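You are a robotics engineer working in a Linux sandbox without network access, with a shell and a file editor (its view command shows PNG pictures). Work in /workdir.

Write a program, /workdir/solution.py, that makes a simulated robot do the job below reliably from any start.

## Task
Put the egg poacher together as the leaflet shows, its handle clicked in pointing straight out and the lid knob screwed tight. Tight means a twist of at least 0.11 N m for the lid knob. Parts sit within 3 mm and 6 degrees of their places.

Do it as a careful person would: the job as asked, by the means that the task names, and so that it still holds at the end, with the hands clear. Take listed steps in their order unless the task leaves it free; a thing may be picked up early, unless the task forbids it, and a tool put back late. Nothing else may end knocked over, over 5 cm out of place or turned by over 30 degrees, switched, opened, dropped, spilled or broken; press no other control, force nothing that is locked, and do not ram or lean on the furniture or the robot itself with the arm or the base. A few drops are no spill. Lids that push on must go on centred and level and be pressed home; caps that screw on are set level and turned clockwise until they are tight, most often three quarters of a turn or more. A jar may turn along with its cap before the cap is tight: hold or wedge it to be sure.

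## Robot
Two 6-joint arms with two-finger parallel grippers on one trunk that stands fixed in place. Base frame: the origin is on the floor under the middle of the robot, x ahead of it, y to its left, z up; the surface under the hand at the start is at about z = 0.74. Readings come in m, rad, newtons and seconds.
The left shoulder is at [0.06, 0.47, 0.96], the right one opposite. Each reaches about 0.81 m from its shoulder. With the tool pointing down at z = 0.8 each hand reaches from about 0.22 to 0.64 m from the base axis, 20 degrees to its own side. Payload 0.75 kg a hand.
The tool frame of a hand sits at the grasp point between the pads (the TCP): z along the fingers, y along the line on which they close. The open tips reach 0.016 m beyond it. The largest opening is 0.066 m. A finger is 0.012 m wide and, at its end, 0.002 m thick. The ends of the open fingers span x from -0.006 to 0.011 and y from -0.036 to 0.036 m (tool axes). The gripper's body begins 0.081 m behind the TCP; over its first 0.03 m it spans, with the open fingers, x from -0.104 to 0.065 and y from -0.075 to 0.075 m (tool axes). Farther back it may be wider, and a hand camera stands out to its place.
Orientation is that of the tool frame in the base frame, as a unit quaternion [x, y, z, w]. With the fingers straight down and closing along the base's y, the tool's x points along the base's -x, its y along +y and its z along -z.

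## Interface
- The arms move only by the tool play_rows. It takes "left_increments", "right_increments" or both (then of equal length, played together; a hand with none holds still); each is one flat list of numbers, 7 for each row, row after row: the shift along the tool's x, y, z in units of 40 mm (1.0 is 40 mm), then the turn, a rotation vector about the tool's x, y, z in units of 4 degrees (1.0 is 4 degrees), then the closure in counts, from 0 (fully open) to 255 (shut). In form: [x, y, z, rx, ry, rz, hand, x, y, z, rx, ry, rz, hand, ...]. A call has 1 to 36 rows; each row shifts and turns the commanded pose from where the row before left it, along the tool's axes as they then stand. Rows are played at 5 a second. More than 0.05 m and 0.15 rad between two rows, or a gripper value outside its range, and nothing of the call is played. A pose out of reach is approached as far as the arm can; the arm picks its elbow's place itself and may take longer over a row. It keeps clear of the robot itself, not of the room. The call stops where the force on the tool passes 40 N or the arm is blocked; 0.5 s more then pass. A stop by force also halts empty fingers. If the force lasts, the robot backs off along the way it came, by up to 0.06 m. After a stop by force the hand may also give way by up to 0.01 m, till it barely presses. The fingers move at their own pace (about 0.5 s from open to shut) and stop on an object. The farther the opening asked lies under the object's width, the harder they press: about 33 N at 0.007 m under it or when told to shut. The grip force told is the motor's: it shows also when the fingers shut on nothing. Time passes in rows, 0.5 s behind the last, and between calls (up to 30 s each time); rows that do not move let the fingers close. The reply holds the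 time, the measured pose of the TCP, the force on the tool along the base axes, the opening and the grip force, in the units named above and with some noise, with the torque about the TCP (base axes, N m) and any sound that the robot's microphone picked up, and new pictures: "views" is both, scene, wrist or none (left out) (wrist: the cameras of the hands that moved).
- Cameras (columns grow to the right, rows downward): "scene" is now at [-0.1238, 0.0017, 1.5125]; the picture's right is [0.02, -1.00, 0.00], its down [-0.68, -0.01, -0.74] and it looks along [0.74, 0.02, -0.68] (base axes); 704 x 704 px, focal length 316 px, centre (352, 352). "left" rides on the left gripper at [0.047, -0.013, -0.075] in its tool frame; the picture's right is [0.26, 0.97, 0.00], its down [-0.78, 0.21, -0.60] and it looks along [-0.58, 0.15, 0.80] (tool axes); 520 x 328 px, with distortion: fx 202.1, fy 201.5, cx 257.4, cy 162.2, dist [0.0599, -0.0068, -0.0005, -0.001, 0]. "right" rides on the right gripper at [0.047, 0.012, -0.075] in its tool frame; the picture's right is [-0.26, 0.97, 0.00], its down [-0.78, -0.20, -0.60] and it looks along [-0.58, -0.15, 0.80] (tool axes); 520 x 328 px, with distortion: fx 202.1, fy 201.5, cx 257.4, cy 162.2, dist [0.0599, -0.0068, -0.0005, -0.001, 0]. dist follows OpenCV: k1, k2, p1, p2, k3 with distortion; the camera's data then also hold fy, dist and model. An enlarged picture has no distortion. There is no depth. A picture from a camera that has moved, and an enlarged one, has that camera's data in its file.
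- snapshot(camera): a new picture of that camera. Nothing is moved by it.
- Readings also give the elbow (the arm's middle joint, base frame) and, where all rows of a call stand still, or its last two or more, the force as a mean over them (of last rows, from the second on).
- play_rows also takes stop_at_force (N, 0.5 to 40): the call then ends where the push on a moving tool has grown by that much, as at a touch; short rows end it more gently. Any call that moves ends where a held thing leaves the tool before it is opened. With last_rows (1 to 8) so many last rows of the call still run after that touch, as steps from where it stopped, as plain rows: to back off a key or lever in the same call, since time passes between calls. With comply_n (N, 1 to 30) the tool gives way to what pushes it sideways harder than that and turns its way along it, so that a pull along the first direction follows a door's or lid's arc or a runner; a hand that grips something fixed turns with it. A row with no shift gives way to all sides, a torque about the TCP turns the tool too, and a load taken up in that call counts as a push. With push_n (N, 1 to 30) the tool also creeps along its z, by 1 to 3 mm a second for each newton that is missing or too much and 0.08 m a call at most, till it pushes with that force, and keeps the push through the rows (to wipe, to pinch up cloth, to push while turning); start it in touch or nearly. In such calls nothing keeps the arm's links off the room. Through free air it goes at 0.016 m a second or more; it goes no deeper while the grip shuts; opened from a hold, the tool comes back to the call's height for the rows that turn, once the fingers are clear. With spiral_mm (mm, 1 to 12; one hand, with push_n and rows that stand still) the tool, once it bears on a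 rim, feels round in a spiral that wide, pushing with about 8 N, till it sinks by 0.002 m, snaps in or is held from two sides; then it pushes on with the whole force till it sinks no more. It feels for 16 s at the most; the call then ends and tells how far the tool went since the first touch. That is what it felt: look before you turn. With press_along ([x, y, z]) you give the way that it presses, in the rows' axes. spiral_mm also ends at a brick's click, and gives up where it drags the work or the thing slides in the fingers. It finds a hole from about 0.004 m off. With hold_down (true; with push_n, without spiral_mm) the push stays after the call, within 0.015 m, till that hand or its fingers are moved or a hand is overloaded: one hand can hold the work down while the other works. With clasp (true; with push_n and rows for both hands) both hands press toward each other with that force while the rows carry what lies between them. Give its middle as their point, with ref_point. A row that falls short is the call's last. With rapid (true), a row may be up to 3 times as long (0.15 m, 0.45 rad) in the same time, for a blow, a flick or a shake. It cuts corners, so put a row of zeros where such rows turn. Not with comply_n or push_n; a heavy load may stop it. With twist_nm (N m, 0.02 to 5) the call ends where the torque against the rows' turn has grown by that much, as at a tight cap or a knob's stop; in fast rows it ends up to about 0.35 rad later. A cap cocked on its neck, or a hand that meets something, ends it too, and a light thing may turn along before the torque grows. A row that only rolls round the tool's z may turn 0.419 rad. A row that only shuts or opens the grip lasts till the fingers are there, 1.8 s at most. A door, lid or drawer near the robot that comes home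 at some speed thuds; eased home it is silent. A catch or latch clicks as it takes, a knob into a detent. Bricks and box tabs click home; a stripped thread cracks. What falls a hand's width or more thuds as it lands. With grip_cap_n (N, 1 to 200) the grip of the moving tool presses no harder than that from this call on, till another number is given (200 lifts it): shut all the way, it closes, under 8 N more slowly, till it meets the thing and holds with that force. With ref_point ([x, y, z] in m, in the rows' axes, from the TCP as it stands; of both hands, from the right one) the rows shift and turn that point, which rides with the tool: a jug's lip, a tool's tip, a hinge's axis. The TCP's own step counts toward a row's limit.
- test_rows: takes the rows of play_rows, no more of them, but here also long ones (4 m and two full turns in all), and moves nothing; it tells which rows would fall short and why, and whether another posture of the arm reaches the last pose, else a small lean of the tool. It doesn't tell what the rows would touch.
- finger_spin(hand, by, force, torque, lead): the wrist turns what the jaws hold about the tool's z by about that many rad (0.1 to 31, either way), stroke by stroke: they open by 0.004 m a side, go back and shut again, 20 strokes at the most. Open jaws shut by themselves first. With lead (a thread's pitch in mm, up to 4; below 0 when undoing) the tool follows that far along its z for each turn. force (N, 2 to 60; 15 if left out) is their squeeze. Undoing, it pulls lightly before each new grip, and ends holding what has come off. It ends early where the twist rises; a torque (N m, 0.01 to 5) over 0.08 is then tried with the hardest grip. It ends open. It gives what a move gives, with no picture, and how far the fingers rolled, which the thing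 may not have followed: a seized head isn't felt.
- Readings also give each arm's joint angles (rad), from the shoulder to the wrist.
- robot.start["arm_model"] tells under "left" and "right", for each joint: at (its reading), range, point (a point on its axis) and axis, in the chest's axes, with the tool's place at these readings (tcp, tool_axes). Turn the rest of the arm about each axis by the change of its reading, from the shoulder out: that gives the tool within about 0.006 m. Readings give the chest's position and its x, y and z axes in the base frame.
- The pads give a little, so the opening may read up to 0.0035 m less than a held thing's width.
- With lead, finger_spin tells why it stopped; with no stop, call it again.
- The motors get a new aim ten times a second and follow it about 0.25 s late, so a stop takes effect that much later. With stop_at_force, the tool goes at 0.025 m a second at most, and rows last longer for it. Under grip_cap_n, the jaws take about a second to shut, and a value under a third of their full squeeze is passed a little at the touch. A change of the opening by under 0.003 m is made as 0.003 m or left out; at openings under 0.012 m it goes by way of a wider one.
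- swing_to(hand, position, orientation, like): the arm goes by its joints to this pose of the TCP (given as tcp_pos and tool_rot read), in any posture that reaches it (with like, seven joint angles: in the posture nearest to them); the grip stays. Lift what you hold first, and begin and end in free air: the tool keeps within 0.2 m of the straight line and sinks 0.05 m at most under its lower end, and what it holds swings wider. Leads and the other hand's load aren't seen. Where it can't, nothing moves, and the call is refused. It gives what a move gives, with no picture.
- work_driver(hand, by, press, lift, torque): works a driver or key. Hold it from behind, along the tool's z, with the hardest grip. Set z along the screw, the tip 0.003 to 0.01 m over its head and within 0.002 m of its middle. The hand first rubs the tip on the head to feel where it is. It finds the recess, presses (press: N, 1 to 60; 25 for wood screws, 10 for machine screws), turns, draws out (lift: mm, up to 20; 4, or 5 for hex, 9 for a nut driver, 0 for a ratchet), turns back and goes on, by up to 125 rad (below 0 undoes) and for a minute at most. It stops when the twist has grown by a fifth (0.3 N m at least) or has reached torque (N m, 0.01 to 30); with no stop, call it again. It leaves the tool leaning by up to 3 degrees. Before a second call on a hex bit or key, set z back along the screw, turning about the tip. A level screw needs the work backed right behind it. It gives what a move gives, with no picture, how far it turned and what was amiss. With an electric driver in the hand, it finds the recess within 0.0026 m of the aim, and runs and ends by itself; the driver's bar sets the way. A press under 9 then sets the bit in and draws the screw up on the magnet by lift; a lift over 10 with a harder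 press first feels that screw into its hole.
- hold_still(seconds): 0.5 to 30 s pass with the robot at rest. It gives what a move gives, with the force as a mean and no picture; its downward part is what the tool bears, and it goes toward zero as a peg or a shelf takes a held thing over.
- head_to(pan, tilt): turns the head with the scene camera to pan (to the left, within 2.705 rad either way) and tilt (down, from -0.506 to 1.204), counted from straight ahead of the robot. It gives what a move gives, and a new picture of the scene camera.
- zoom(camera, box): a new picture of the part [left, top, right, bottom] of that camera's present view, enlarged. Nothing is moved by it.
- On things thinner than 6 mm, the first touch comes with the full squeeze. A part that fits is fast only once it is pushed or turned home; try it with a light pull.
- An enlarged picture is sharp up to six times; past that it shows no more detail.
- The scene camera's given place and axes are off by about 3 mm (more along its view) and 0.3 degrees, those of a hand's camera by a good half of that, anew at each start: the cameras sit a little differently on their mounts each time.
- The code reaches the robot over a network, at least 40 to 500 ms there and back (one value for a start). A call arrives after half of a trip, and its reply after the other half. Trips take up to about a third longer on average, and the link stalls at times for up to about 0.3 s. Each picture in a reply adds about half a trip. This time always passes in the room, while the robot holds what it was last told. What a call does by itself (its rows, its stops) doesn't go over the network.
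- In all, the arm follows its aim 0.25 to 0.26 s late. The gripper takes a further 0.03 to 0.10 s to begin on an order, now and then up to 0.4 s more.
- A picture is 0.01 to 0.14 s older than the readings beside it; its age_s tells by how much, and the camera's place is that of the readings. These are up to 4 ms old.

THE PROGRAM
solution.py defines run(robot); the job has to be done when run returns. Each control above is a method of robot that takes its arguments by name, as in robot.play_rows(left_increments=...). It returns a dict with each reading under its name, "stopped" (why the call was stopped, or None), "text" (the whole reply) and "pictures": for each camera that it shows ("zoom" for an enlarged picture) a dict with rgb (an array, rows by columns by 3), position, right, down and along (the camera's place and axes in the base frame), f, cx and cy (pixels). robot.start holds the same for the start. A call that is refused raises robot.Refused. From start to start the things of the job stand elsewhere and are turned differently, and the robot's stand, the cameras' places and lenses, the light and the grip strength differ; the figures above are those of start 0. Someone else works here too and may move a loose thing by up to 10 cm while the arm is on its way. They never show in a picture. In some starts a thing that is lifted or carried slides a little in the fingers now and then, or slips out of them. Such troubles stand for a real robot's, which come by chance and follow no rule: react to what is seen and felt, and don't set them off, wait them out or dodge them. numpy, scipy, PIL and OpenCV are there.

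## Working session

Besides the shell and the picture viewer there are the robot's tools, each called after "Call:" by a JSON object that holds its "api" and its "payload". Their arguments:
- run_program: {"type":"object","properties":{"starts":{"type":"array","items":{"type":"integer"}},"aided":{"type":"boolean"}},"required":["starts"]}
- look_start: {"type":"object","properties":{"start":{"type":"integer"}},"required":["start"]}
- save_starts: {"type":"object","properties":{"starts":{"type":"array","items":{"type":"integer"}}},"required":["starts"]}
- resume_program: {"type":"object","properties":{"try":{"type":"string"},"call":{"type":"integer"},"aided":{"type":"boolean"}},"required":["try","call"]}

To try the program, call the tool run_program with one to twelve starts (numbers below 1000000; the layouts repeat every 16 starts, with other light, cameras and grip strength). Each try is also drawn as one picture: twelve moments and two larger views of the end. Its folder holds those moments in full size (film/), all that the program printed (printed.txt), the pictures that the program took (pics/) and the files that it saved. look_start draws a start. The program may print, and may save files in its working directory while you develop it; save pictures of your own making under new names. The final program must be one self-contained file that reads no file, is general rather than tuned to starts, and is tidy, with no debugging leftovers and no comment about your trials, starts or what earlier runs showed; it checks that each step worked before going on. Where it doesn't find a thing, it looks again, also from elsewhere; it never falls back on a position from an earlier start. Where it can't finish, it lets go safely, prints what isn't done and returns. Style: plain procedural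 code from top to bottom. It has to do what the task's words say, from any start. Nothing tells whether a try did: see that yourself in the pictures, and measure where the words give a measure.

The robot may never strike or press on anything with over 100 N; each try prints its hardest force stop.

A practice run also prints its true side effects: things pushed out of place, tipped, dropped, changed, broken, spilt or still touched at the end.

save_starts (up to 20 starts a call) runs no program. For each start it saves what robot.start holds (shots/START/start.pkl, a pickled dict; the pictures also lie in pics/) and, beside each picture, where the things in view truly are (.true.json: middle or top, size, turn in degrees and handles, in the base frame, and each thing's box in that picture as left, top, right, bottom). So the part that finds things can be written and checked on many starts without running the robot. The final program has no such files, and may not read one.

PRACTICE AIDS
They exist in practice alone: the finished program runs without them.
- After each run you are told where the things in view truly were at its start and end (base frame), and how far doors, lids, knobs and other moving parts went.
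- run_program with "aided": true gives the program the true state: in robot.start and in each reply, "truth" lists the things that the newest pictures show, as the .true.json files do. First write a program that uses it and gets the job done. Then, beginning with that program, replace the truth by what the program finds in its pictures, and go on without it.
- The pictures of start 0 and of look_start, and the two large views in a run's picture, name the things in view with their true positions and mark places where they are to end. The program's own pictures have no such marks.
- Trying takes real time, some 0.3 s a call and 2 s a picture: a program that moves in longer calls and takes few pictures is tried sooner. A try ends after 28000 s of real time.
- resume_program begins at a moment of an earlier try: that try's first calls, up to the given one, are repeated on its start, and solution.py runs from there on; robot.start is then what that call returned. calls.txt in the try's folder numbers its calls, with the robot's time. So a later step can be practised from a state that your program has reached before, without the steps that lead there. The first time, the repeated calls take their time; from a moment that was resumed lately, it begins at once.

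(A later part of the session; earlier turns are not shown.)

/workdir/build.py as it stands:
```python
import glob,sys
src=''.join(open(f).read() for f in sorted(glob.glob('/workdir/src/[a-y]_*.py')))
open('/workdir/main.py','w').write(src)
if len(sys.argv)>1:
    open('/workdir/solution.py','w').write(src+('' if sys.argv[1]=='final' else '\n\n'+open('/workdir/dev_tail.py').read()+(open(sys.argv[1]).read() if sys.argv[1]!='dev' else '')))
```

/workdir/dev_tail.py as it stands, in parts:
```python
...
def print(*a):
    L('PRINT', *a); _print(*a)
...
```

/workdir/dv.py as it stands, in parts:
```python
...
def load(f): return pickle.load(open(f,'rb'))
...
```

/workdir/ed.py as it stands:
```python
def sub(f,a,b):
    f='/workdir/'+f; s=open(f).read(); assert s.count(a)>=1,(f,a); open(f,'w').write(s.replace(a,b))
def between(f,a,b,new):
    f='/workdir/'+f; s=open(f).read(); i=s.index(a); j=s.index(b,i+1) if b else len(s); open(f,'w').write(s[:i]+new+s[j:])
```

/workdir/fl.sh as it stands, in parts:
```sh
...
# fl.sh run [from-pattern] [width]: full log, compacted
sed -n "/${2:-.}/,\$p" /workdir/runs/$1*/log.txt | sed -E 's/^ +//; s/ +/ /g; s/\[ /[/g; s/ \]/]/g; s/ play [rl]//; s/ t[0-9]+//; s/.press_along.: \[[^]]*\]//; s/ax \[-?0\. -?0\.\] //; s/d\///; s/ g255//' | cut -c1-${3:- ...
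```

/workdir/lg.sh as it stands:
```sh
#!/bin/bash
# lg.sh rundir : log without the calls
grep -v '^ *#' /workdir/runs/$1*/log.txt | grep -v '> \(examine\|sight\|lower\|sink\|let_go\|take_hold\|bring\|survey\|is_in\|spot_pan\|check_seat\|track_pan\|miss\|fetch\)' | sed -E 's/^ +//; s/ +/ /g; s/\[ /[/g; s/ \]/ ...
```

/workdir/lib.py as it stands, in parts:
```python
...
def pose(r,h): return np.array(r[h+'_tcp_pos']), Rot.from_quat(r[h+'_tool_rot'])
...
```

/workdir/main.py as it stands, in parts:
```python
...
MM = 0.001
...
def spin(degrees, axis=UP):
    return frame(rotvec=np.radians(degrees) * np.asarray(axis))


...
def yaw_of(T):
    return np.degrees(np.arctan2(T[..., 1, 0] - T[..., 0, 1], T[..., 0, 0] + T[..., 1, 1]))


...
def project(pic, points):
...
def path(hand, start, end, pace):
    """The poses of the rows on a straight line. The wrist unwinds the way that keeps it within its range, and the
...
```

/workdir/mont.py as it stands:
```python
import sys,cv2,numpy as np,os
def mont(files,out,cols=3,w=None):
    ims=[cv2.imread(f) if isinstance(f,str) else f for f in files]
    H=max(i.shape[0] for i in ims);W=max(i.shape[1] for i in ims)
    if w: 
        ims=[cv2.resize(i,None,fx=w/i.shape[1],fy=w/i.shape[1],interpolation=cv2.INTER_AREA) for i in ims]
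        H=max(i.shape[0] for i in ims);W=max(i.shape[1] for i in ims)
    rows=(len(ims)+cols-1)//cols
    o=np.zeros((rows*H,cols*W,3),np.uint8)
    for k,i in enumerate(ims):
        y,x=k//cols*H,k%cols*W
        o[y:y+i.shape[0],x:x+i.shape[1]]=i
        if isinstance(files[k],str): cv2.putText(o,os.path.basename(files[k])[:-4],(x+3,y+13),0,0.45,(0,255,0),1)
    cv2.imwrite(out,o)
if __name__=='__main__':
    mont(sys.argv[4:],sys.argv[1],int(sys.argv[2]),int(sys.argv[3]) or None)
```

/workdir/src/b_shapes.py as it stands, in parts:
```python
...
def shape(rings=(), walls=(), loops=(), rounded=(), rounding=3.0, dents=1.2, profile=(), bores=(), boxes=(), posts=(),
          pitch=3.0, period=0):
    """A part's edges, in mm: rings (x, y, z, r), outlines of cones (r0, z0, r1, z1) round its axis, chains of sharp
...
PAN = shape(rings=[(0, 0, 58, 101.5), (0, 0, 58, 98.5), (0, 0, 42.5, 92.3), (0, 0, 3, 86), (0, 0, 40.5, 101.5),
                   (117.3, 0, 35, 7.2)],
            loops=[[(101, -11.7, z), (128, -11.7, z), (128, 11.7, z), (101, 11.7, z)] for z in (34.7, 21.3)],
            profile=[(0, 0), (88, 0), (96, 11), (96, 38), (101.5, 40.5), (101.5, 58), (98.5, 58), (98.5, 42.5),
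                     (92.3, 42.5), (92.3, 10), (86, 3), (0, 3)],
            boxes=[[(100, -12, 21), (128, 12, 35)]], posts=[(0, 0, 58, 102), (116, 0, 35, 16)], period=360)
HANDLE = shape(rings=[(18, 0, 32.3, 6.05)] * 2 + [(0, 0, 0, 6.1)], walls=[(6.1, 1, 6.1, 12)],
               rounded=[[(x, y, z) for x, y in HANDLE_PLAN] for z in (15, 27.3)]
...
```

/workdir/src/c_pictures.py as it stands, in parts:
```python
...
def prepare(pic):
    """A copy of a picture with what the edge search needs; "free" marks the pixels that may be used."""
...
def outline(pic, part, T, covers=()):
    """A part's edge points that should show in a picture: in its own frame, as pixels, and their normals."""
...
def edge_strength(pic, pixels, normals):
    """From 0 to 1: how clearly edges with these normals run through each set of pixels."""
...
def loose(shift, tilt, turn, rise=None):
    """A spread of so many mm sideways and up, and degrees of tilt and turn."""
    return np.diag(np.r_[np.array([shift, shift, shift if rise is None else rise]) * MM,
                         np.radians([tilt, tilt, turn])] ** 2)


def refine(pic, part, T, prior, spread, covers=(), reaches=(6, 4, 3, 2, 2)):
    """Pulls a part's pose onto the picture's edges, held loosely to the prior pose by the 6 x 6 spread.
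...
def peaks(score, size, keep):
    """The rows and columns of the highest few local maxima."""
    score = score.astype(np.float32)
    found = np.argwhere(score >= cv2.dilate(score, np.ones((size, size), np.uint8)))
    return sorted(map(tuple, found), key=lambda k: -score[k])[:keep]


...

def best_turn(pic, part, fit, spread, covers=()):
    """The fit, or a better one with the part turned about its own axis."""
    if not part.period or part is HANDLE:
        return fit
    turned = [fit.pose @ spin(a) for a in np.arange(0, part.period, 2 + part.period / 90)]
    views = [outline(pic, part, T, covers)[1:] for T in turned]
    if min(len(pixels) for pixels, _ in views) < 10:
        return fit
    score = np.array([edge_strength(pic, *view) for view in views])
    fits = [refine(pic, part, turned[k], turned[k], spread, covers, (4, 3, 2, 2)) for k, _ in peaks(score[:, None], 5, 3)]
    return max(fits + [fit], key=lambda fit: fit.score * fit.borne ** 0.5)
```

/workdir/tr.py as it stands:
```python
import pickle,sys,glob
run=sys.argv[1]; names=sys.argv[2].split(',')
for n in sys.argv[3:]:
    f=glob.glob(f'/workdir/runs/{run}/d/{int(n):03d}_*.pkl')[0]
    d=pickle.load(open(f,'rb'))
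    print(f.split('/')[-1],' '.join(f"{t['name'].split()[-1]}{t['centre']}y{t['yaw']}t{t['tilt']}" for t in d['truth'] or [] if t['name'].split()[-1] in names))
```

```bash
cd /workdir; grep -B14 "does not get down" runs/022_start3/log.txt | sed -E 's/^ +//; s/ +/ /g; s/\[ /[/g; s/ \]/]/g; s/ play [rl]//; s/ t[0-9]+//; s/ M\[[^]]*\]//' | cut -c1-140; grep -h "^ *short" runs/022_start*/log.txt | sed -E 's/[][]/ /g' | awk '{print $4}' | sort -n | tr '\n' ' '
```

```text
d/038_see_insert score 0.86 [638.9 236.1 752.5] yaw -7.9 ax [0. 0.] moved [2.7 5.4 3.7] [0. 0. -2.3] lean [0.2 -3.]
#188 n4 d[19.7 -7.4 -13.2] g0 -> [637.4 234.6 822.7] yaw -39.5 ax [-12.8 6.3] F[-10.5 3.7 -0.2] op 65.8 
> sight left insert
d/039_see_insert score 0.84 [639.3 237. 752.4] yaw -8.1 ax [0. 0.] moved [0.4 0.9 -0.1] [0. 0. -0.1] lean [0.2 -2.9]
#190 n4 d[0. 0. 0.] g124 -> [638. 235. 822.9] yaw -39.5 ax [-12.9 6.3] F[-4.6 2.2 1.] op 33.8 
> lower left [640.3 236.2 783.1] yaw -38.1 ax [11.8 -9.2] 
#191 n3 d[4.8 0. -12.] g124 -> [644. 234.9 811.8] yaw -39.1 ax [-12.9 6.8] F[-1.4 0.4 1.2] op 33.8 
#192 n3 d[-1.3 0.4 -8.6] g124 -> [644.5 234.2 808.] yaw -39.2 ax [-13.3 7.1] F[2.2 -1.1 1.] op 33.8 
#193 n2 d[-2.2 1.2 -7.5] g124 -> [641.5 235.6 799.2] yaw -39.1 ax [-12.8 6.9] F[2.3 -1.7 2.1] op 33.8 
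#194 n2 d[-0. 0.2 -4.8] g124 -> [640.1 236.4 790.3] yaw -39.2 ax [-12.1 6.6] F[-11.8 4.7 1.4] op 33.8 
#195 n2 d[0.4 -0.2 -2.5] g124 -> [640. 236.5 787.7] yaw -39.2 ax [-12. 6.6] F[-11.7 4.3 1.3] op 33.8 
#196 n2 d[0.3 -0.2 -2.5] g124 -> [642.9 235.6 786.1] yaw -39.1 ax [-12.7 6.8] F[4.8 -1.8 0.6] op 33.8 
#197 n2 d[-1.9 0.5 -2.5] g124 -> [639.3 237. 779.] yaw -39.2 ax [-12.3 6.7] F[4.3 -1.6 -1.] op 33.8 
short [-1. 0.8 -4.1]
PRINT Mishap: the left hand does not get down to the insert
--
d/049_see_insert score 0.82 [438.5 44.6 750.6] yaw -12.7 ax [0. 0.] moved [6.4 6.4 0.5] [0. 0. -0.3] lean [0.5 -1.6]
#249 n7 d[17.3 19.4 -19.6] g0 -> [437. 43.3 820.2] yaw 46.4 ax [-9.4 -11.7] F[-7.5 -10.6 0.9] op 66.0 
> sight right insert
d/050_see_insert score 0.84 [438.9 45.2 750.6] yaw -12.8 ax [0. 0.] moved [0.4 0.6 -0.] [0. 0. -0.1] lean [0.3 -1.6]
#251 n4 d[0. 0. 0.] g124 -> [437. 43.9 819.2] yaw 46.8 ax [-9.2 -11.7] F[-8.4 -10.5 2.] op 34.0 
> lower right [439.7 46.1 781.3] yaw 47.2 ax [10.1 10.9] 
#252 n3 d[4. 4.3 -11.3] g124 -> [439.2 48.9 807.6] yaw 46.6 ax [-9.2 -12.3] F[-7.8 -10.7 0.6] op 34.0 
#253 n3 d[1.6 -0.9 -7.9] g124 -> [441. 50. 803.9] yaw 46.8 ax [-9.5 -12.8] F[-0.7 0. 1.8] op 34.0 
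#254 n2 d[-0.3 -2.3 -6.7] g124 -> [440.1 46.8 793.4] yaw 46.9 ax [-8.9 -11.7] F[-8.5 -11.2 1.5] op 34.0 
#255 n2 d[0.1 0. -3.6] g124 -> [440. 46.8 789.6] yaw 46.9 ax [-8.8 -11.7] F[-7.4 -9.3 1.3] op 34.0 
#256 n2 d[0.1 -0.1 -2.5] g124 -> [441.7 46.7 789.8] yaw 46.7 ax [-9.2 -11.7] F[-2.5 -3.9 1.7] op 34.0 
#257 n2 d[-1.1 -0. -2.5] g124 -> [442.1 47.6 789.] yaw 46.5 ax [-9.4 -11.9] F[0.1 2.2 2.1] op 34.0 
#258 n2 d[-1.5 -0.8 -2.5] g124 -> [439.8 43.9 777.7] yaw 46.5 ax [-9.1 -11.4] F[4.5 5.8 0.6] op 34.0 
short [0.1 -2.2 -3.6]
PRINT Mishap: the right hand does not get down to the insert
-6.5 -5.3 -4.1 -3.9 -3.6 -2.4 -2.3 -2.3 -2.2 -2.2 -2.1 -2.1 -2. -1.9 -1.8 -1.7 -1.7 -1.7 -1.6 -1.6 -1.6 -1.6 -1.6 -1.5 -1.3 -1.2 -1.2 -1.2 -1.1 -1.1 -1.1 -1.1 -1. -1. -0.9 -0.9 -0.9 -0.9 -0.9 -0.8 -0.7 -0.7 -0.6 -0.6 -0.6 -0.6 -0.6 -0.6 -0.5 -0.5 -0.5 -0.5 -0.5 -0.5 -0.4 -0.4 -0.4 -0.4 -0.3 -0.3 -0.3 -0.3 -0.3 -0.2 -0.2 -0.2 -0.1 -0.1 -0.1 -0.1 -0.1 -0.1 -0.1 -0.1 -0.1 -0.1 -0. -0. 0.1 0.1 0.1 0.2 0.2 0.2 0.2 0.3 0.3 0.3 0.3 0.3 0.3 0.3 0.4 0.6 0.6 0.6 0.6 0.7 0.7 0.7 0.7 0.7 0.8 0.8 0.8 1. 1. 1. 1. 1. 1. 1.1 1.1 1.2 1.2 
```

```bash
cd /workdir; cat > t12.py <<'E'
import numpy as np
rng=np.random.default_rng(0)
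L1,L2,L3=.306,.30,.2
def ik(p):  # r,z (rel shoulder), pitch (0=down, + leaning outward)
    r,z=p[0]-L3*np.sin(p[2]),p[1]+L3*np.cos(p[2]); d=min(np.hypot(r,z),.6055)
    e=np.pi-np.arccos((L1*L1+L2*L2-d*d)/(2*L1*L2)); a=np.arctan2(z,r)+np.arccos((L1*L1+d*d-L2*L2)/(2*L1*d))
    return np.array([a,-e,p[2]-np.pi/2-(a-e)])
def fk(q):
    c=np.cumsum(q); return np.array([L1*np.cos(c[0])+L2*np.cos(c[1])+L3*np.cos(c[2]),L1*np.sin(c[0])+L2*np.sin(c[1])+L3*np.sin(c[2]),c[2]+np.pi/2])
class Arm:
    def __init__(s,p):
        k=rng.uniform(.7,1.2,3); s.lo=-np.array([20,14,4])*1e-3*k; s.hi=np.array([9,6,4])*1e-3*k
        s.c=np.array(p,float); s.q=ik(s.c)+rng.uniform(s.lo,s.hi)
    def go(s,d):
        for _ in range(6):
            s.c=s.c+np.array(d)/6; qc=ik(s.c); s.q=np.clip(s.q,qc+s.lo,qc+s.hi)
        s.q=s.q+rng.normal(0,.0004,3)
    def read(s): return fk(s.q)
def wrist(p): return np.array([p[0]-L3*np.sin(p[2]),p[1]+L3*np.cos(p[2])])
def cone(p):
    w=wrist(p); d=np.hypot(*w); s=np.arctan2(w[1],w[0]); return np.tan(s-np.arccos(min(d/.606,1))),np.tan(s)
def trial(reach,z,mode,run,pitch):
    goal=np.array([reach+L3*np.sin(pitch),z-.96,pitch]); lo,hi=cone(goal)
    sl=.12 if mode['slant']=='fix' else np.clip(-(lo+hi)/2,0.0,.2) 
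    a=Arm(goal+[sl*run+rng.normal(0,.006),run+.025,0]); a.go(goal+[sl*run,run,0]-a.read())
    goal=goal+[rng.normal(0,.001),rng.normal(0,.001),rng.normal(0,.005)]
    for n in range(24):
        p=a.read(); e=p-goal; h=e[1]; aside=e[0]-h*sl
        if h<.0012: break
        depth=np.clip(.3*h,.0025,.012); sh,tu=(.7,.2) if h<.015 else (.9,.8)
        d=np.array([-sh*aside-depth*sl,-depth,-tu*e[2]])
        if mode['cone'] is not None and h<mode['below']:
            w=wrist(p+d)-wrist(p); lo,hi=cone(p); m=mode['cone']
            d[0]+=np.clip(w[0],(lo-m)*-w[1],(hi+m)*-w[1])-w[0]
        a.go(d)
    return (a.read()-goal)[:2]*1000,n
for mode in [dict(slant='fix',cone=None),dict(slant='fix',cone=0,below=1),dict(slant='fix',cone=0,below=.02),dict(slant='fix',cone=0.05,below=.02),dict(slant='mid',cone=None),dict(slant='mid',cone=0,below=1),dict(slant='mid',cone=0,below=.02),dict(slant='mid',cone=0,below=.012),dict(slant='mid',cone=.1,below=.02)]:
    print(mode)
    for run in (.04,.06):
        s=''
        for reach in (.3,.42,.52,.56,.58,.588):
            R=[trial(reach,rng.uniform(.77,.88),mode,run,rng.uniform(0,.2)*(reach>.55)) for _ in range(250)]; E=np.array([r[0] for r in R])
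            s+=f" |{reach}: r95 {np.percentile(abs(E[:,0]),95):.1f} z<-3 {np.mean(E[:,1]<-3)*100:2.0f}% n{np.mean([r[1] for r in R]):.0f}"
        print(run,s)
E
python3 t12.py
```

```text
{'slant': 'fix', 'cone': None}
0.04  |0.3: r95 0.5 z<-3  0% n8 |0.42: r95 0.4 z<-3  0% n8 |0.52: r95 0.4 z<-3  0% n9 |0.56: r95 0.4 z<-3  0% n9 |0.58: r95 0.5 z<-3  0% n8 |0.588: r95 5.5 z<-3 12% n8
0.06  |0.3: r95 0.4 z<-3  0% n10 |0.42: r95 0.4 z<-3  0% n10 |0.52: r95 0.4 z<-3  0% n10 |0.56: r95 0.4 z<-3  0% n11 |0.58: r95 2.6 z<-3  2% n10 |0.588: r95 7.4 z<-3 19% n10
{'slant': 'fix', 'cone': 0, 'below': 1}
0.04  |0.3: r95 0.5 z<-3  0% n8 |0.42: r95 0.5 z<-3  0% n8 |0.52: r95 0.4 z<-3  0% n9 |0.56: r95 5.0 z<-3  0% n9 |0.58: r95 17.0 z<-3  0% n9 |0.588: r95 13.8 z<-3  0% n8
0.06  |0.3: r95 0.5 z<-3  0% n10 |0.42: r95 0.5 z<-3  0% n10 |0.52: r95 0.4 z<-3  0% n10 |0.56: r95 10.0 z<-3  0% n10 |0.58: r95 21.3 z<-3  0% n10 |0.588: r95 16.7 z<-3  0% n10
{'slant': 'fix', 'cone': 0, 'below': 0.02}
0.04  |0.3: r95 0.5 z<-3  0% n8 |0.42: r95 0.5 z<-3  0% n8 |0.52: r95 0.4 z<-3  0% n9 |0.56: r95 0.6 z<-3  0% n9 |0.58: r95 8.1 z<-3  0% n8 |0.588: r95 9.9 z<-3  0% n8
0.06  |0.3: r95 0.5 z<-3  0% n10 |0.42: r95 0.5 z<-3  0% n10 |0.52: r95 0.4 z<-3  0% n10 |0.56: r95 0.5 z<-3  0% n11 |0.58: r95 13.7 z<-3  0% n10 |0.588: r95 12.4 z<-3  0% n10
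{'slant': 'fix', 'cone': 0.05, 'below': 0.02}
0.04  |0.3: r95 0.5 z<-3  0% n8 |0.42: r95 0.5 z<-3  0% n8 |0.52: r95 0.4 z<-3  0% n9 |0.56: r95 0.4 z<-3  0% n9 |0.58: r95 7.8 z<-3  0% n8 |0.588: r95 10.4 z<-3  0% n8
0.06  |0.3: r95 0.5 z<-3  0% n10 |0.42: r95 0.5 z<-3  0% n10 |0.52: r95 0.4 z<-3  0% n10 |0.56: r95 0.4 z<-3  0% n11 |0.58: r95 13.5 z<-3  0% n10 |0.588: r95 11.3 z<-3  0% n10
{'slant': 'mid', 'cone': None}
0.04  |0.3: r95 0.6 z<-3  0% n8 |0.42: r95 0.5 z<-3  0% n8 |0.52: r95 0.4 z<-3  0% n9 |0.56: r95 0.4 z<-3  0% n9 |0.58: r95 0.4 z<-3  0% n9 |0.588: r95 1.6 z<-3  7% n9
0.06  |0.3: r95 0.5 z<-3  0% n10 |0.42: r95 0.5 z<-3  0% n10 |0.52: r95 0.4 z<-3  0% n10 |0.56: r95 0.4 z<-3  0% n11 |0.58: r95 0.4 z<-3  0% n11 |0.588: r95 4.5 z<-3 13% n11
{'slant': 'mid', 'cone': 0, 'below': 1}
0.04  |0.3: r95 0.6 z<-3  0% n8 |0.42: r95 0.5 z<-3  0% n8 |0.52: r95 0.5 z<-3  0% n9 |0.56: r95 0.6 z<-3  0% n9 |0.58: r95 8.1 z<-3  0% n9 |0.588: r95 10.6 z<-3  0% n9
0.06  |0.3: r95 0.5 z<-3  0% n10 |0.42: r95 0.5 z<-3  0% n10 |0.52: r95 0.4 z<-3  0% n10 |0.56: r95 0.6 z<-3  0% n11 |0.58: r95 16.5 z<-3  0% n11 |0.588: r95 13.2 z<-3  0% n10
{'slant': 'mid', 'cone': 0, 'below': 0.02}
0.04  |0.3: r95 0.5 z<-3  0% n8 |0.42: r95 0.5 z<-3  0% n8 |0.52: r95 0.5 z<-3  0% n9 |0.56: r95 0.4 z<-3  0% n10 |0.58: r95 0.7 z<-3  0% n9 |0.588: r95 6.9 z<-3  0% n9
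0.06  |0.3: r95 0.5 z<-3  0% n10 |0.42: r95 0.5 z<-3  0% n10 |0.52: r95 0.4 z<-3  0% n10 |0.56: r95 0.4 z<-3  0% n11 |0.58: r95 1.5 z<-3  0% n11 |0.588: r95 8.4 z<-3  0% n11
{'slant': 'mid', 'cone': 0, 'below': 0.012}
0.04  |0.3: r95 0.5 z<-3  0% n8 |0.42: r95 0.5 z<-3  0% n8 |0.52: r95 0.5 z<-3  0% n9 |0.56: r95 0.4 z<-3  0% n9 |0.58: r95 0.5 z<-3  0% n10 |0.588: r95 5.3 z<-3  1% n9
0.06  |0.3: r95 0.5 z<-3  0% n10 |0.42: r95 0.5 z<-3  0% n10 |0.52: r95 0.5 z<-3  0% n10 |0.56: r95 0.4 z<-3  0% n11 |0.58: r95 0.5 z<-3  0% n11 |0.588: r95 7.6 z<-3  4% n11
{'slant': 'mid', 'cone': 0.1, 'below': 0.02}
0.04  |0.3: r95 0.5 z<-3  0% n8 |0.42: r95 0.5 z<-3  0% n8 |0.52: r95 0.4 z<-3  0% n9 |0.56: r95 0.4 z<-3  0% n9 |0.58: r95 0.5 z<-3  0% n9 |0.588: r95 6.3 z<-3  2% n9
0.06  |0.3: r95 0.6 z<-3  0% n10 |0.42: r95 0.5 z<-3  0% n10 |0.52: r95 0.5 z<-3  0% n10 |0.56: r95 0.4 z<-3  0% n11 |0.58: r95 0.6 z<-3  0% n11 |0.588: r95 9.1 z<-3  0% n11
```

```bash
cd /workdir; sed -n 745,815p runs/022_start1/log.txt | sed -E 's/^ +//; s/ +/ /g; s/\[ /[/g; s/ \]/]/g; s/ play [rl]//; s/ M\[[^]]*\]//; s/ax \[-?0\. -?0\.\] //' | grep -v '^> \(sight\|lower\|check\|track\|examine\)' | cut -c1-150 | tail -36; ls runs/022_start1/d | grep jpg | sed -n 84,100p | tr '\n' ' '
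```

```text
> fetch cup 3
#510 t751 n25 d[60.4 494.9 -133.5] g0 -> [473.4 -143. 900.4] yaw 46.9 ax [-6.3 -6.5] F[-4.7 -3.7 0.7] op 66.0 
d/095_see_insert score 0.74 [467.9 -145.2 794.1] yaw 0.4 moved [-4.3 -3.9 2.6] [0. 0. -1.6] lean [-0.3 -0.8]
#512 t753 n4 d[1.2 4.3 -23.8] g0 -> [477.2 -136.7 883.] yaw 46.9 ax [-6.9 -7.7] F[0.7 1.3 2.6] op 66.0 
d/096_see_insert score 0.71 [468.1 -145. 794.] yaw 0.4 moved [0.1 0.2 -0.] [0. 0. 0.] lean [-0.4 -0.9]
> take_hold right cup 3 
#514 t757 n13 d[-93.7 201.6 -36.6] g0 -> [294.6 2.7 847.] yaw -2.4 ax [-8.9 0.4] F[-0.7 -1.3 1.] op 66.0 
d/097_see_cup3 score 0.84 [275.7 2.1 738.7] yaw -5.3 moved [-1.4 -3.7 1.9] [0. 0. -2.8] lean [-0.4 -0.9]
#516 t759 n4 d[9.3 -1.5 -21.5] g0 -> [303. -0.2 822.5] yaw -5.5 ax [-8.5 1.6] F[-3. -8.1 1.4] op 66.0 
d/098_see_cup3 score 0.18 [275.7 2.1 738.7] yaw -5.3 moved [0. 0. 0.] [0. 0. 0.] lean [-0.4 -0.9]
PRINT Mishap: the cup 3 is not where it was
> clear_hands
> let_go right
#518 t760 n2 d[0. -0. 5.] g0 -> [303.1 -0.2 822.6] yaw -5.5 ax [-8.5 1.6] F[-2.9 -6.3 -0.5] op 66.0 
#519 t762 n4 d[0. 0. 0.] g0 -> [303.3 0. 822.9] yaw -5.4 ax [-8.5 1.5] F[-3.6 -4.5 -1.] op 66.0 
#520 t764 n9 d[2.1 6.1 69.1] g0 -> [305.6 2.4 879.] yaw -6.2 ax [-8.2 3.] F[0.3 1.5 -4.2] op 66.0 
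> survey
STATE 520 real 755s
#521 t770 n26 d[-32.4 -599.6 125.8] g0 -> [221.9 -581.4 1042.7] yaw 0.5 ax [-0.7 -3.8] F[-2. 2.9 -4.2] op 66.0 
pan [473.1 -140.3 748.9] yaw -87.8 0.81 
d/099_sits_cup4 score 0.90 True [0. -0.3 -0.4 -0.1 0. -0.3]
d/100_sits_cup1 score 0.90 True [-0.3 -0.7 -0. -0. 0.1 2.7]
d/101_sits_cup2 score 0.90 True [-0.1 0.1 -0.1 -0.1 0.2 1.8]
d/102_exam_cup3 score 0.51 [211.4 -15.4 757.8] yaw -0.9 ax [65.5 0.4] 0.52
> shift cup 3
> take_hold left cup 3 
#525 t782 n36 d[4.4 -558.8 -268.7] g0 -> [307.3 -7.5 801.4] yaw 0.5 ax [36.5 3.8] F[-6.4 8.8 1.9] op 66.0 
#526 t782 n1 d[0. -0. 0.] g0 -> [307.5 -7.7 801.5] yaw 0.5 ax [36.5 3.8] F[-6.1 8.6 1.5] op 66.0 
d/103_see_cup3 score 0.51 [198.7 -20.1 755.1] yaw -0.7 ax [65.3 0.9] moved [-12.6 -4.7 -2.7] [-0.3 -0.2 0.4] lean [0.2 2.9]
#528 t785 n6 d[-41.5 -12.6 -13.3] g0 -> [263.1 -17.2 772.5] yaw 0.2 ax [37.9 2.2] F[8.3 -11.7 -3.8] op 66.0 
d/104_see_cup3 score 0.28 [198.7 -20.1 755.1] yaw -0.7 ax [65.3 0.9] moved [0. 0. 0.] [0. 0. 0.] lean [0.2 2.9]
PRINT Mishap: the cup 3 is not where it was
> clear_hands
> let_go left
#530 t786 n2 d[0. 0. 5.] g0 -> [263.2 -17.8 775.8] yaw 0.4 ax [37.9 2.4] F[4.2 -6.9 -4.5] op 66.0 
#531 t788 n4 d[0. 0. 0.] g0 -> [263.3 -18. 776.3] yaw 0.2 ax [37.9 2.3] F[4.1 -7.3 -4.2] op 66.0 
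084_sits_cup4.jpg 085_sits_cup1.jpg 086_sits_cup2.jpg 087_see_cup3.jpg 088_see_cup3.jpg 089_load_cup3.jpg 090_load_cup3.jpg 091_sits_cup4.jpg 092_sits_cup1.jpg 093_sits_cup2.jpg 094_exam_cup3.jpg 095_see_insert.jpg 096_see_insert.jpg 097_see_cup3.jpg 098_see_cup3.jpg 099_sits_cup4.jpg 100_sits_cup1.jpg 
```

```bash
cd /workdir; python3 mont.py /tmp/m.png 2 520 runs/022_start1/d/{097,098,102,103}_*.jpg; python3 tr.py 022_start1 cup 97 98 102 103
```

```text
097_see_cup3.pkl cup[0.275, 0.005, 0.762]y-3.0t0 cup[0.433, -0.18, 0.795]y-133.0t0 cup[0.431, -0.108, 0.795]y138.0t0 cup[0.507, -0.178, 0.795]y-42.0t0
098_see_cup3.pkl cup[0.217, -0.015, 0.762]y-3.0t0 cup[0.433, -0.18, 0.795]y-133.0t0 cup[0.431, -0.108, 0.795]y138.0t0 cup[0.507, -0.178, 0.795]y-42.0t0
102_exam_cup3.pkl cup[0.217, -0.015, 0.762]y-3.0t0 cup[0.433, -0.18, 0.795]y-133.0t0 cup[0.431, -0.108, 0.795]y138.0t0 cup[0.507, -0.178, 0.795]y-42.0t0
103_see_cup3.pkl cup[0.217, -0.015, 0.762]y-3.0t0 cup[0.433, -0.18, 0.795]y-133.0t0 cup[0.431, -0.108, 0.795]y138.0t0 cup[0.507, -0.178, 0.795]y-42.0t0
```

View /tmp/m.png

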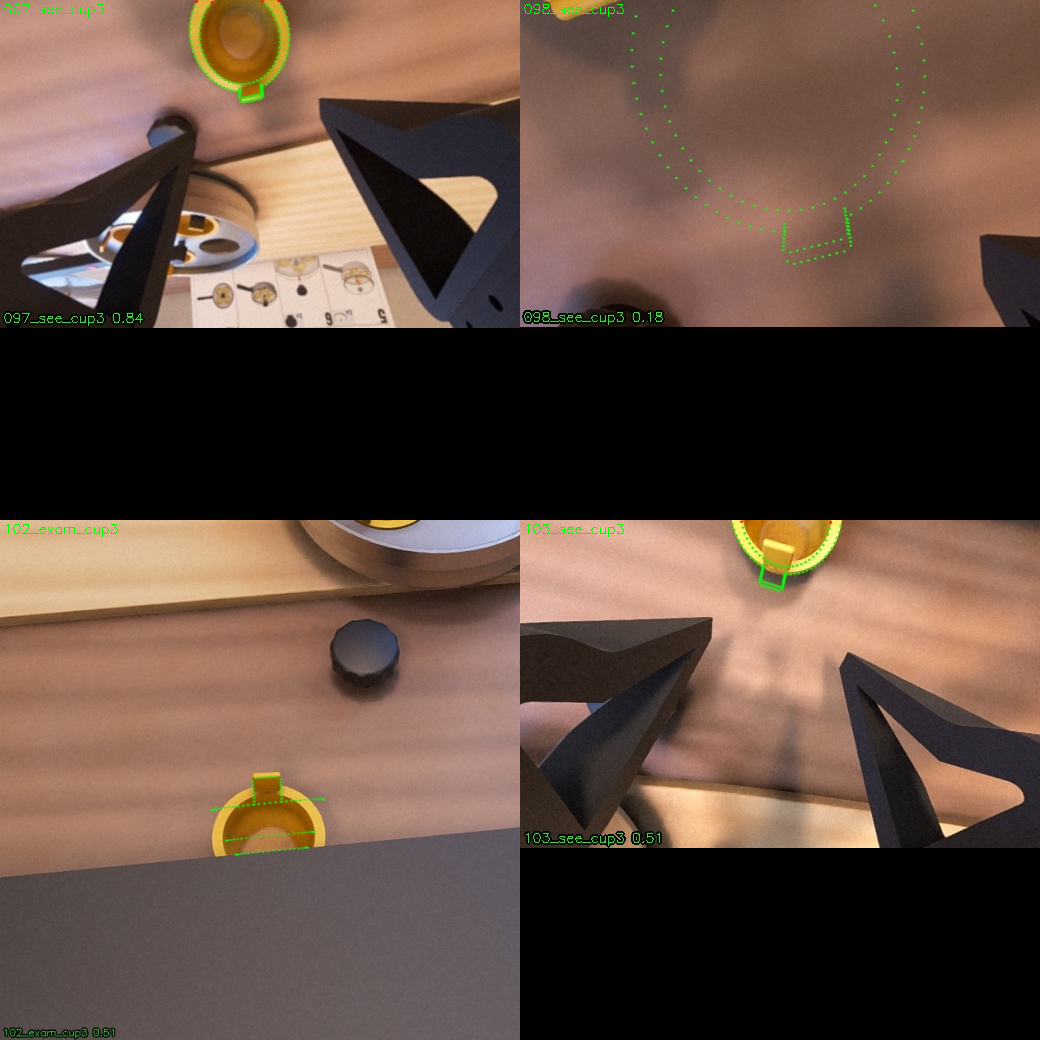

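```bash
cd /workdir; ls runs/022_start1/pics | head -8; cat > /tmp/v.py <<'E'
import sys,pickle,cv2,numpy as np
sys.path.insert(0,'/workdir')
from main import *
st=pickle.load(open('/workdir/runs/022_start1/d/state_520.pkl','rb'))
sc=st['scene']; im=np.ascontiguousarray(sc['rgb'][:,:,::-1]); im=cv2.resize(im,None,fx=1.5,fy=1.5)
for x in np.arange(0.1,0.95,0.1):
  for y in np.arange(-0.8,0.61,0.1):
    u=project(sc,[x,y,0.74])*1.5; cv2.circle(im,(int(u[0]),int(u[1])),2,(0,255,0) if abs(x-.2)>.01 else (0,0,255),-1)
cv2.imwrite('/tmp/m.png',im[250:950]); print(sc['position'])
E
python3 /tmp/v.py
```

```text
000_left.json
000_left.png
000_right.json
000_right.png
000_scene.json
000_scene.png
001_scene.json
001_scene.png
[-0.1297 -0.0076  1.503 ]
```

View /tmp/m.png

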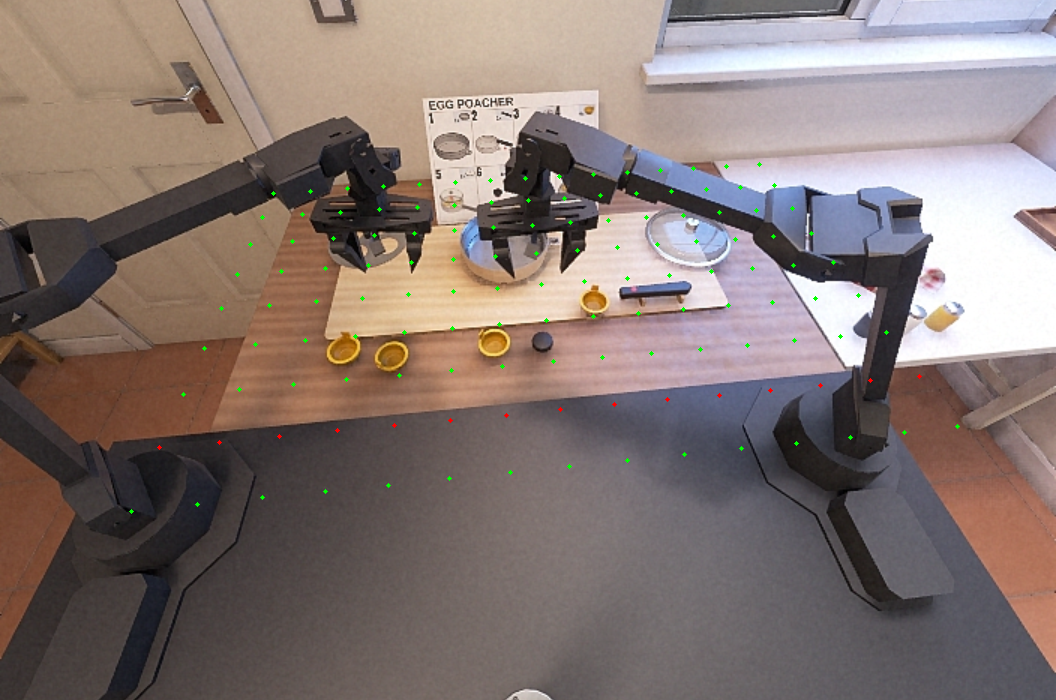

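```bash
cd /workdir; ./lg.sh 022_start4 130 | head -50; python3 mont.py /tmp/m.png 2 520 $(ls runs/022_start4/d/*_pan.jpg | head -4)
```

```text
STATE 1 real 2s
001_exam_pan score 0.68 [592.9 -122.6 753.] yaw -19.4 0.68
002_exam_insert score 0.90 [572.8 193.6 756.9] yaw 68.5 ax [-0.2 -0.1] 0.90
003_exam_lid score 0.88 [668.7 -552.2 752.9] yaw 2.1 ax [3.6 -4.] 0.89
004_exam_handle score 0.83 [432.2 -371.4 757.5] yaw -89.6 ax [-1.3 -0.1] 0.83
005_exam_cup1 score 0.90 [344.6 5.7 742.7] yaw -95.0 ax [-0.3 0.1] 0.90
006_exam_cup2 score 0.90 [433.2 -76.1 754.4] yaw 87.4 ax [-0.2 0.3] 0.90
007_exam_cup3 score 0.86 [384.4 208.4 750.2] yaw 166.9 ax [-31.4 -1.] 0.86
008_exam_cup4 score 0.90 [329.6 -221.5 742.4] yaw 94.4 ax [-0.2 -0.1] 0.90
009_exam_knob score 0.82 [338.8 -389.9 744.3] yaw -0.0 ax [-1.1 0.2] 0.82
> draw_pan [500.9 -238.6 753.] yaw -19.4 ax [0. 0.]
010_see_pan score 0.71 [587.1 -126.6 750.] yaw -19.4 moved [-5.8 -4.1 -2.9] [0. 0. -0.] lean [-0.4 0.4]
011_see_pan score 0.66 [589. -126.4 751.8] yaw -19.5 moved [1.9 0.3 1.8] [0. 0. -0.1] lean [-1.4 0.]
short [-1.7 -1.3 -1.1]
STATE 34 real 74s
012_exam_pan score 0.66 [505.7 -240.5 756.7] yaw -17.8 0.66
013_exam_pan score 0.41 [485.3 -236. 742.7] yaw -52.6 0.41
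014_exam_pan score 0.34 [752.2 136. 746.] yaw -83.9 0.33
> click_in_handle
> put_on handle
015_see_pan score 0.56 [508.6 -248.6 751.8] yaw -18.4 moved [3. -8.1 -5.] [0. 0. -0.7] lean [-1.1 0.4]
016_see_pan score 0.54 [508.3 -248.1 751.5] yaw -18.0 moved [-0.3 0.5 -0.3] [0. 0. 0.5] lean [-1.1 0.5]
017_see_handle score 0.78 [427.3 -374.6 758.9] yaw -88.0 moved [-4.9 -3.1 1.4] [0. 0. 1.6] lean [-1.1 0.5]
018_see_handle score 0.64 [427.4 -374. 759.8] yaw -88.5 moved [0.1 0.6 0.9] [0. 0. -0.4] lean [-1.1 0.5]
short [0.4 -0.2 0.7]
019_load_handle score 0.77 grasp changed [-1.1 -0.1 -0.7] [-0.1 -1. 0.7]
020_spot_pan score 0.67 0.67 [0. 0. 0.]
021_load_handle score 0.76 grasp changed [-0.2 -0.1 0.3] [0.1 -0.1 0.1]
short [-0.1 -0.3 -0.5]
off seat True [-1. -1.1 -8.7 0.3 -0.6 -0.2]
off seat True [-1. -1.1 -8.7 0.3 -0.6 -0.2]
PRINT Mishap: the handle does not click in
> clear_hands
022_load_handle score 0.79 grasp changed [-0.4 -0.2 -1.6] [-0.1 -1.6 -0.4]
> set_down right [365.9 -638. 740.] yaw 150.0 ax [0. 0.]
023_load_handle score 0.74 grasp changed [-1.3 -0. -0.7] [0. -6.1 0.1]
short [0.5 0.2 -0.1]
STATE 111 real 226s
024_exam_pan score 0.66 [496.7 -239.9 756.8] yaw -18.3 0.66
025_exam_pan score 0.40 [467.4 -232.7 755.] yaw -53.7 0.40
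026_exam_pan score 0.30 [759. 141.1 741.1] yaw 0.0 0.30
027_exam_handle score 0.78 [368.8 -636.7 746.1] yaw 148.5 ax [-1.5 3.4] 0.77
> click_in_handle
> put_on handle
028_see_pan score 0.56 [499.4 -247.6 750.9] yaw -18.6 moved [2.7 -7.6 -5.8] [0. 0. -0.3] lean [-1.2 0.3]
029_see_pan score 0.54 [499.3 -247. 750.6] yaw -18.0 moved [-0.1 0.6 -0.3] [0. 0. 0.6] lean [-1.2 0.3]
030_see_handle score 0.82 [367.1 -637.6 739.8] yaw 149.6 ax [-2.8 3.2] moved [-1.7 -0.9 -6.3] [0.2 -1.3 1.1] lean [-1.2 0.3]
031_see_handle score 0.71 [367.9 -638.2 740.2] yaw 150.1 ax [-3.5 5.3] moved [0.8 -0.6 0.4] [-2.1 -0.7 0.4] lean [-1.2 0.3]
short [-0.5 -0.8 0.3]
032_load_handle score 0.77 grasp changed [-0.3 -0.3 -1.3] [-0.1 -0.6 0.2]
```

View /tmp/m.png

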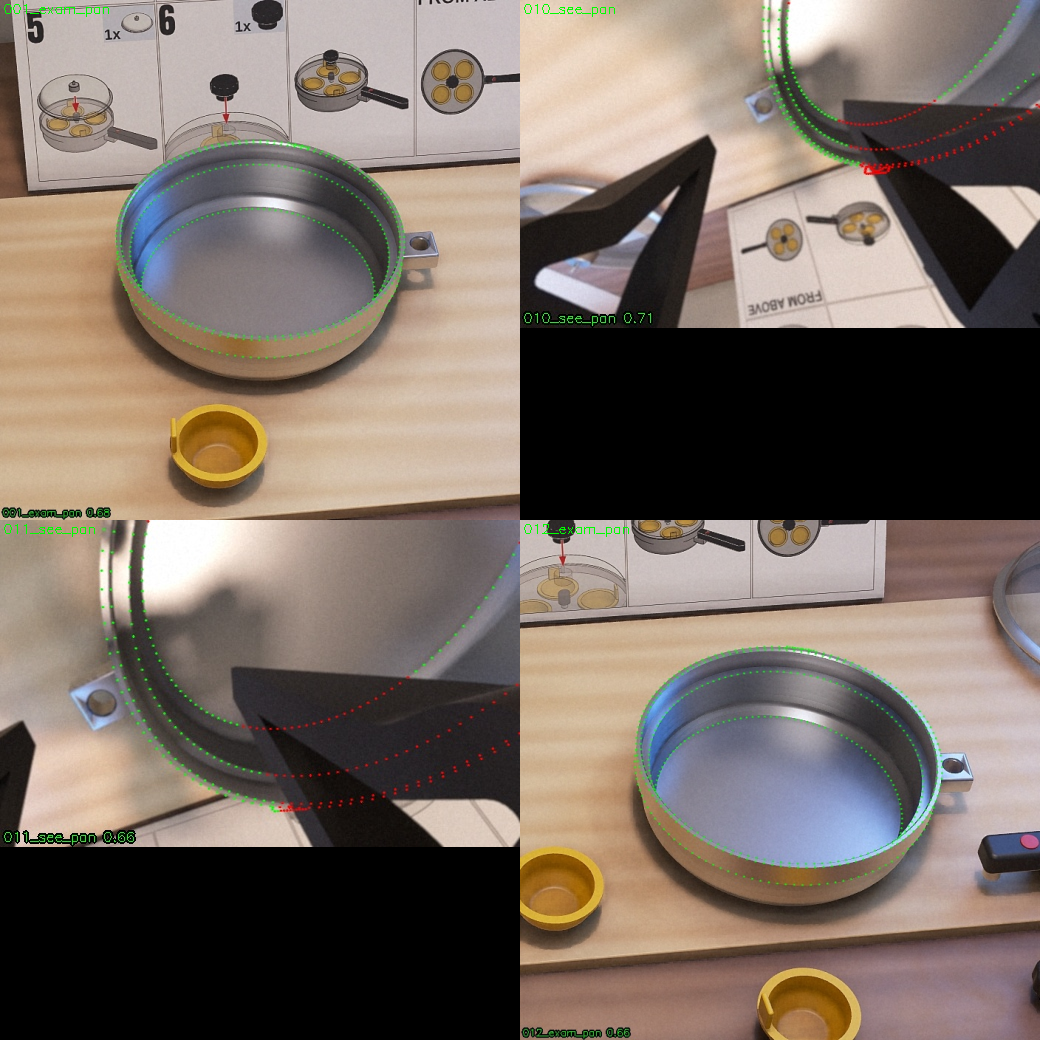

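```bash
cd /workdir; cat ed.py; cat t3.py | head -40; ls runs/007_start0; ls runs/0*/d/*exam_pan.pkl | wc -l
```

```text
def sub(f,a,b):
    f='/workdir/'+f; s=open(f).read(); assert s.count(a)>=1,(f,a); open(f,'w').write(s.replace(a,b))
def between(f,a,b,new):
    f='/workdir/'+f; s=open(f).read(); i=s.index(a); j=s.index(b,i+1) if b else len(s); open(f,'w').write(s[:i]+new+s[j:])
from dv import *
import glob,sys
class Fake:
    def __init__(s,st):
        s.pics=[load(f)['pic'] for f in glob.glob(f'runs/007_start{st}/*.pkl') if 'scene' not in f]; s.scene=load(f'runs/007_start{st}/scene.pkl')['pic']; s.over=load(f'runs/007_start{st}/over.pkl')['pic']
    def zoom(s,camera,box):
        c=np.array([(box[0]+box[2])/2,(box[1]+box[3])/2]); sc=s.scene
        ray=unit(sc['along']+(c[0]-sc['cx'])/sc['f']*np.array(sc['right'])+(c[1]-sc['cy'])/sc['f']*np.array(sc['down']))
        P=sc['position']+ray
        best=min([p for p in s.pics if p['f']>1000],key=lambda p:np.abs(project(p,P)-352).max())
        if np.abs(project(best,P)-352).max()>170: best=s.over
        return {'pictures':{'zoom':best}}
out=[]
for s in map(int,sys.argv[1:]):
    rb=Fake(s); job=SimpleNamespace(robot=rb,scene=rb.scene,places={}); tr=load(f'runs/007_start{s}/scene.pkl')['truth']
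    ov=prepare(rb.over); b=find_board(ov); job.board=b.pose; print(s,'board',round(b.score,2),show(b.pose))
    import main
    ex=main.examine
    def ex2(*a):
        f=ex(*a); sc.append(round(float(f.score),2)); return f
    main.examine=ex2
    for name in ('pan','insert','lid','handle',*CUPS,'knob'):
        t0=time.time(); sc=[]; ok=find(job,ov,name)
        if not ok: print('  ',name,'NOT FOUND',sc); continue
        T=job.places[name]; part=PARTS[name]; m=carry(T,part.middle)
        c=[t for t in tr if t['name'].endswith(name.split()[0])]
        e=''
        if c:
            t=min(c,key=lambda t:np.linalg.norm(t['centre']-m)); e=f"err {((m-t['centre'])*1000).round()} yaw {wrap(yaw_of(T)-t['yaw'],part.period or 1e-9):.0f} tilt {tilt_of(T):.0f}/{t['tilt']}"
        if name not in CUPS or sc[0]<.8: print('  ',name,sc,e,f'{time.time()-t0:.1f}s')
        if name in('lid',): out.append(cv2.resize(over(close_up(job,name,T),[(part,T)],2,crop=20),(390,300)))
    main.examine=ex
mont(out,'pics/m.png',4)
calls.txt
cup1.pkl
cup2.pkl
cup3.pkl
cup4.pkl
film
film.png
handle7.pkl
insert0.pkl
knob6.pkl
lid5.pkl
over.pkl
pics
printed.txt
scene.pkl
solution.py
21
```

```bash
cd /workdir; python3 - <<'E'
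from ed import *
sub('src/b_shapes.py','''HANDLE = shape(rings''','''LUG = SimpleNamespace(**{**vars(PAN), "sharp": PAN.sharp[PAN.sharp[:, 0] > 103 * MM]})
HANDLE = shape(rings''')
between('src/c_pictures.py','def best_turn',None,'''def best_turn(pic, part, fit, spread, covers=()):
    """The fit, or a better one with the part turned about its own axis. The pan's turn shows by its lug alone."""
    if not part.period or part is HANDLE:
        return fit
    mark = LUG if part is PAN else part
    stride = min(np.degrees(2.5 * MM / part.radius), part.period / 12)
    turned = [fit.pose @ spin(a) for a in np.arange(0, part.period, stride)]
    views = [outline(pic, mark, T, covers)[1:] for T in turned]
    score = np.array([edge_strength(pic, *view) * len(view[0]) ** 0.5 if len(view[0]) > 9 else 0 for view in views])
    fits = [fit] + [refine(pic, part, turned[k], turned[k], spread, covers, (4, 3, 2, 2))
                    for k, _ in peaks(score[:, None], 5, 3)]
    marks = [refine(pic, mark, fit.pose, fit.pose, loose(0.3, 0.1, 0.1), covers, (2,)) for fit in fits]
    return fits[np.argmax([seen.score * seen.borne ** 0.5 for seen in marks])]
''')
E
python3 build.py; cat > t13.py <<'E'
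from dv import *
import glob
for f in sorted(glob.glob('runs/0*/d/*exam_pan.pkl')):
    d=load(f); pic=prepare(d['pic']); sp=loose(10,.05,10,4)
    fit=refine(pic,PAN,d['T'],d['T'],sp)
    if fit.score<.5: continue
    fit=refine(pic,PAN,fit.pose@spin(77),fit.pose@spin(77),sp); t0=time.time()
    b=best_turn(pic,PAN,fit,sp); m=refine(pic,LUG,b.pose,b.pose,loose(.3,.1,.1),(),(2,))
    print(f[5:],round(yaw_of(d['T']),1),round(yaw_of(b.pose),1),f'{b.score:.2f} lug {m.score:.2f} {m.borne:.0f}',[t['yaw'] for t in d['truth'] or [] if t['name'].endswith('pan')],f'{time.time()-t0:.1f}s')
E
python3 t13.py; ./lg.sh 022_start4 130 | sed -n 51,100p
```

```text
010_start0/d/001_exam_pan.pkl -89.8 -89.7 0.71 lug 0.78 58 [] 0.3s
010_start0/d/013_exam_pan.pkl -89.1 -89.0 0.71 lug 0.86 58 [] 0.3s
013_start0/d/001_exam_pan.pkl -91.2 -89.0 0.71 lug 0.86 58 [] 0.3s
022_start1/d/001_exam_pan.pkl -89.2 -89.1 0.70 lug 0.78 58 [] 0.3s
022_start1/d/019_exam_pan.pkl -88.6 -88.6 0.69 lug 0.83 59 [] 0.3s
022_start2/d/001_exam_pan.pkl -89.1 -88.7 0.69 lug 0.72 53 [] 0.3s
022_start2/d/023_exam_pan.pkl -90.3 -90.3 0.72 lug 0.81 57 [] 0.3s
022_start3/d/001_exam_pan.pkl -89.7 -89.6 0.71 lug 0.75 56 [] 0.3s
022_start3/d/012_exam_pan.pkl -91.8 -91.8 0.71 lug 0.84 59 [] 0.3s
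022_start3/d/022_exam_pan.pkl -95.6 -94.7 0.72 lug 0.83 61 [] 0.3s
022_start4/d/001_exam_pan.pkl -19.4 -89.1 0.68 lug 0.64 46 [] 0.3s
022_start4/d/012_exam_pan.pkl -17.8 -92.6 0.69 lug 0.84 57 [] 0.3s
022_start4/d/024_exam_pan.pkl -18.3 -94.8 0.70 lug 0.83 58 [] 0.3s
033_spot_pan score 0.67 0.68 [-0. 0. 0.]
034_load_handle score 0.73 grasp changed [0.1 -0. 0.] [0.1 0.2 -0.]
short [0.8 -1. -0.6]
off seat True [-1. -1.6 -10.3 -0.2 -0.2 0.1]
off seat True [-1. -1.6 -10.3 -0.2 -0.2 0.1]
PRINT Mishap: the handle does not click in
> clear_hands
035_load_handle score 0.74 grasp changed [-1.6 -0.1 -1.8] [0.1 -6.1 0.4]
> set_down right [365.9 -638. 740.] yaw 150.0 ax [0. 0.]
036_load_handle score 0.80 grasp changed [-0.6 -0. 0.1] [0. -0.9 -0.1]
short [1. -1.2 -0.6]
STATE 189 real 367s
> click_in_handle
> put_on handle
037_see_pan score 0.54 [498.1 -247.8 750.6] yaw -18.3 moved [1.4 -7.8 -6.1] [0. 0. 0.] lean [-1.1 0.2]
038_see_pan score 0.54 [498.4 -247.4 751.] yaw -18.4 moved [0.3 0.4 0.4] [0. 0. -0.1] lean [-1.1 0.2]
039_see_handle score 0.80 [367.5 -639.8 741.5] yaw 149.2 ax [-2.7 2.3] moved [-1.3 -3.2 -4.6] [1.1 -1.1 0.8] lean [-1.1 0.2]
040_see_handle score 0.71 [367.1 -640.2 738.9] yaw 149.2 ax [-1.3 3.1] moved [-0.5 -0.4 -2.6] [-0.8 1.4 -0.1] lean [-1.1 0.2]
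short [-0.3 0.6 -1.6]
041_load_handle score 0.71 grasp changed [-0.6 -0.3 -3.] [-0.2 -1.9 -0.2]
042_spot_pan score 0.66 0.66 [-1.1 0.1 0.]
043_load_handle score 0.77 grasp changed [-0.4 0.1 -0.] [0.2 -2.1 0.4]
short [-0.3 0.2 -0.5]
off seat True [-2.9 -0.4 -8.7 0.1 -0. 0.1]
off seat True [-2.9 -0.4 -8.7 0.1 -0. 0.1]
PRINT Mishap: the handle does not click in
> clear_hands
044_load_handle score 0.73 grasp changed [-2. -0.2 -1.6] [0.1 -5.6 0.3]
> set_down right [365.9 -638. 740.] yaw 150.0 ax [0. 0.]
PRINT While clearing the hands: the right hand was stopped: stopped in row 4 (right hand): the held thing left the tool; the comma
> clear_hands
STATE 250 real 483s
045_exam_handle score 0.78 [386.5 -629.3 746.5] yaw 147.2 ax [-1.7 2.9] 0.78
> click_in_handle
> put_on handle
046_see_pan score 0.56 [493.6 -247.7 752.2] yaw -18.6 moved [-3.1 -7.8 -4.6] [0. 0. -0.3] lean [-1.1 0.4]
047_see_pan score 0.56 [493.6 -247.3 750.8] yaw -18.2 moved [0. 0.4 -1.4] [0. 0. 0.4] lean [-1.2 0.3]
048_see_handle score 0.80 [383.4 -628.4 741.8] yaw 149.4 moved [-3.1 1. -4.7] [0. 0. 2.1] lean [-1.2 0.3]
049_see_handle score 0.58 [383.9 -629.3 736.7] yaw 148.3 moved [0.6 -0.9 -5.] [0. 0. -1.1] lean [-1.2 0.3]
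short [-0.7 -0.7 -0.9]
050_load_handle score 0.64 grasp changed [-3.2 -0.2 -3.8] [0.1 -6.1 -0.4]
051_spot_pan score 0.67 0.67 [-5.8 0.4 0.]
PRINT Mishap: the pan has been moved
> clear_hands
052_load_handle score 0.71 grasp changed [0.7 0.1 -0.6] [0.3 0.4 -0.]
> set_down right [365.9 -638. 740.] yaw 150.0 ax [0. 0.]
053_load_handle score 0.77 grasp changed [-2. -0.3 -0.4] [0.2 -7.6 0.2]
short [-2.4 0.7 -0.6]
STATE 298 real 553s
054_exam_handle score 0.79 [367. -637.2 746.] yaw 147.3 ax [-1.7 3.1] 0.79
```

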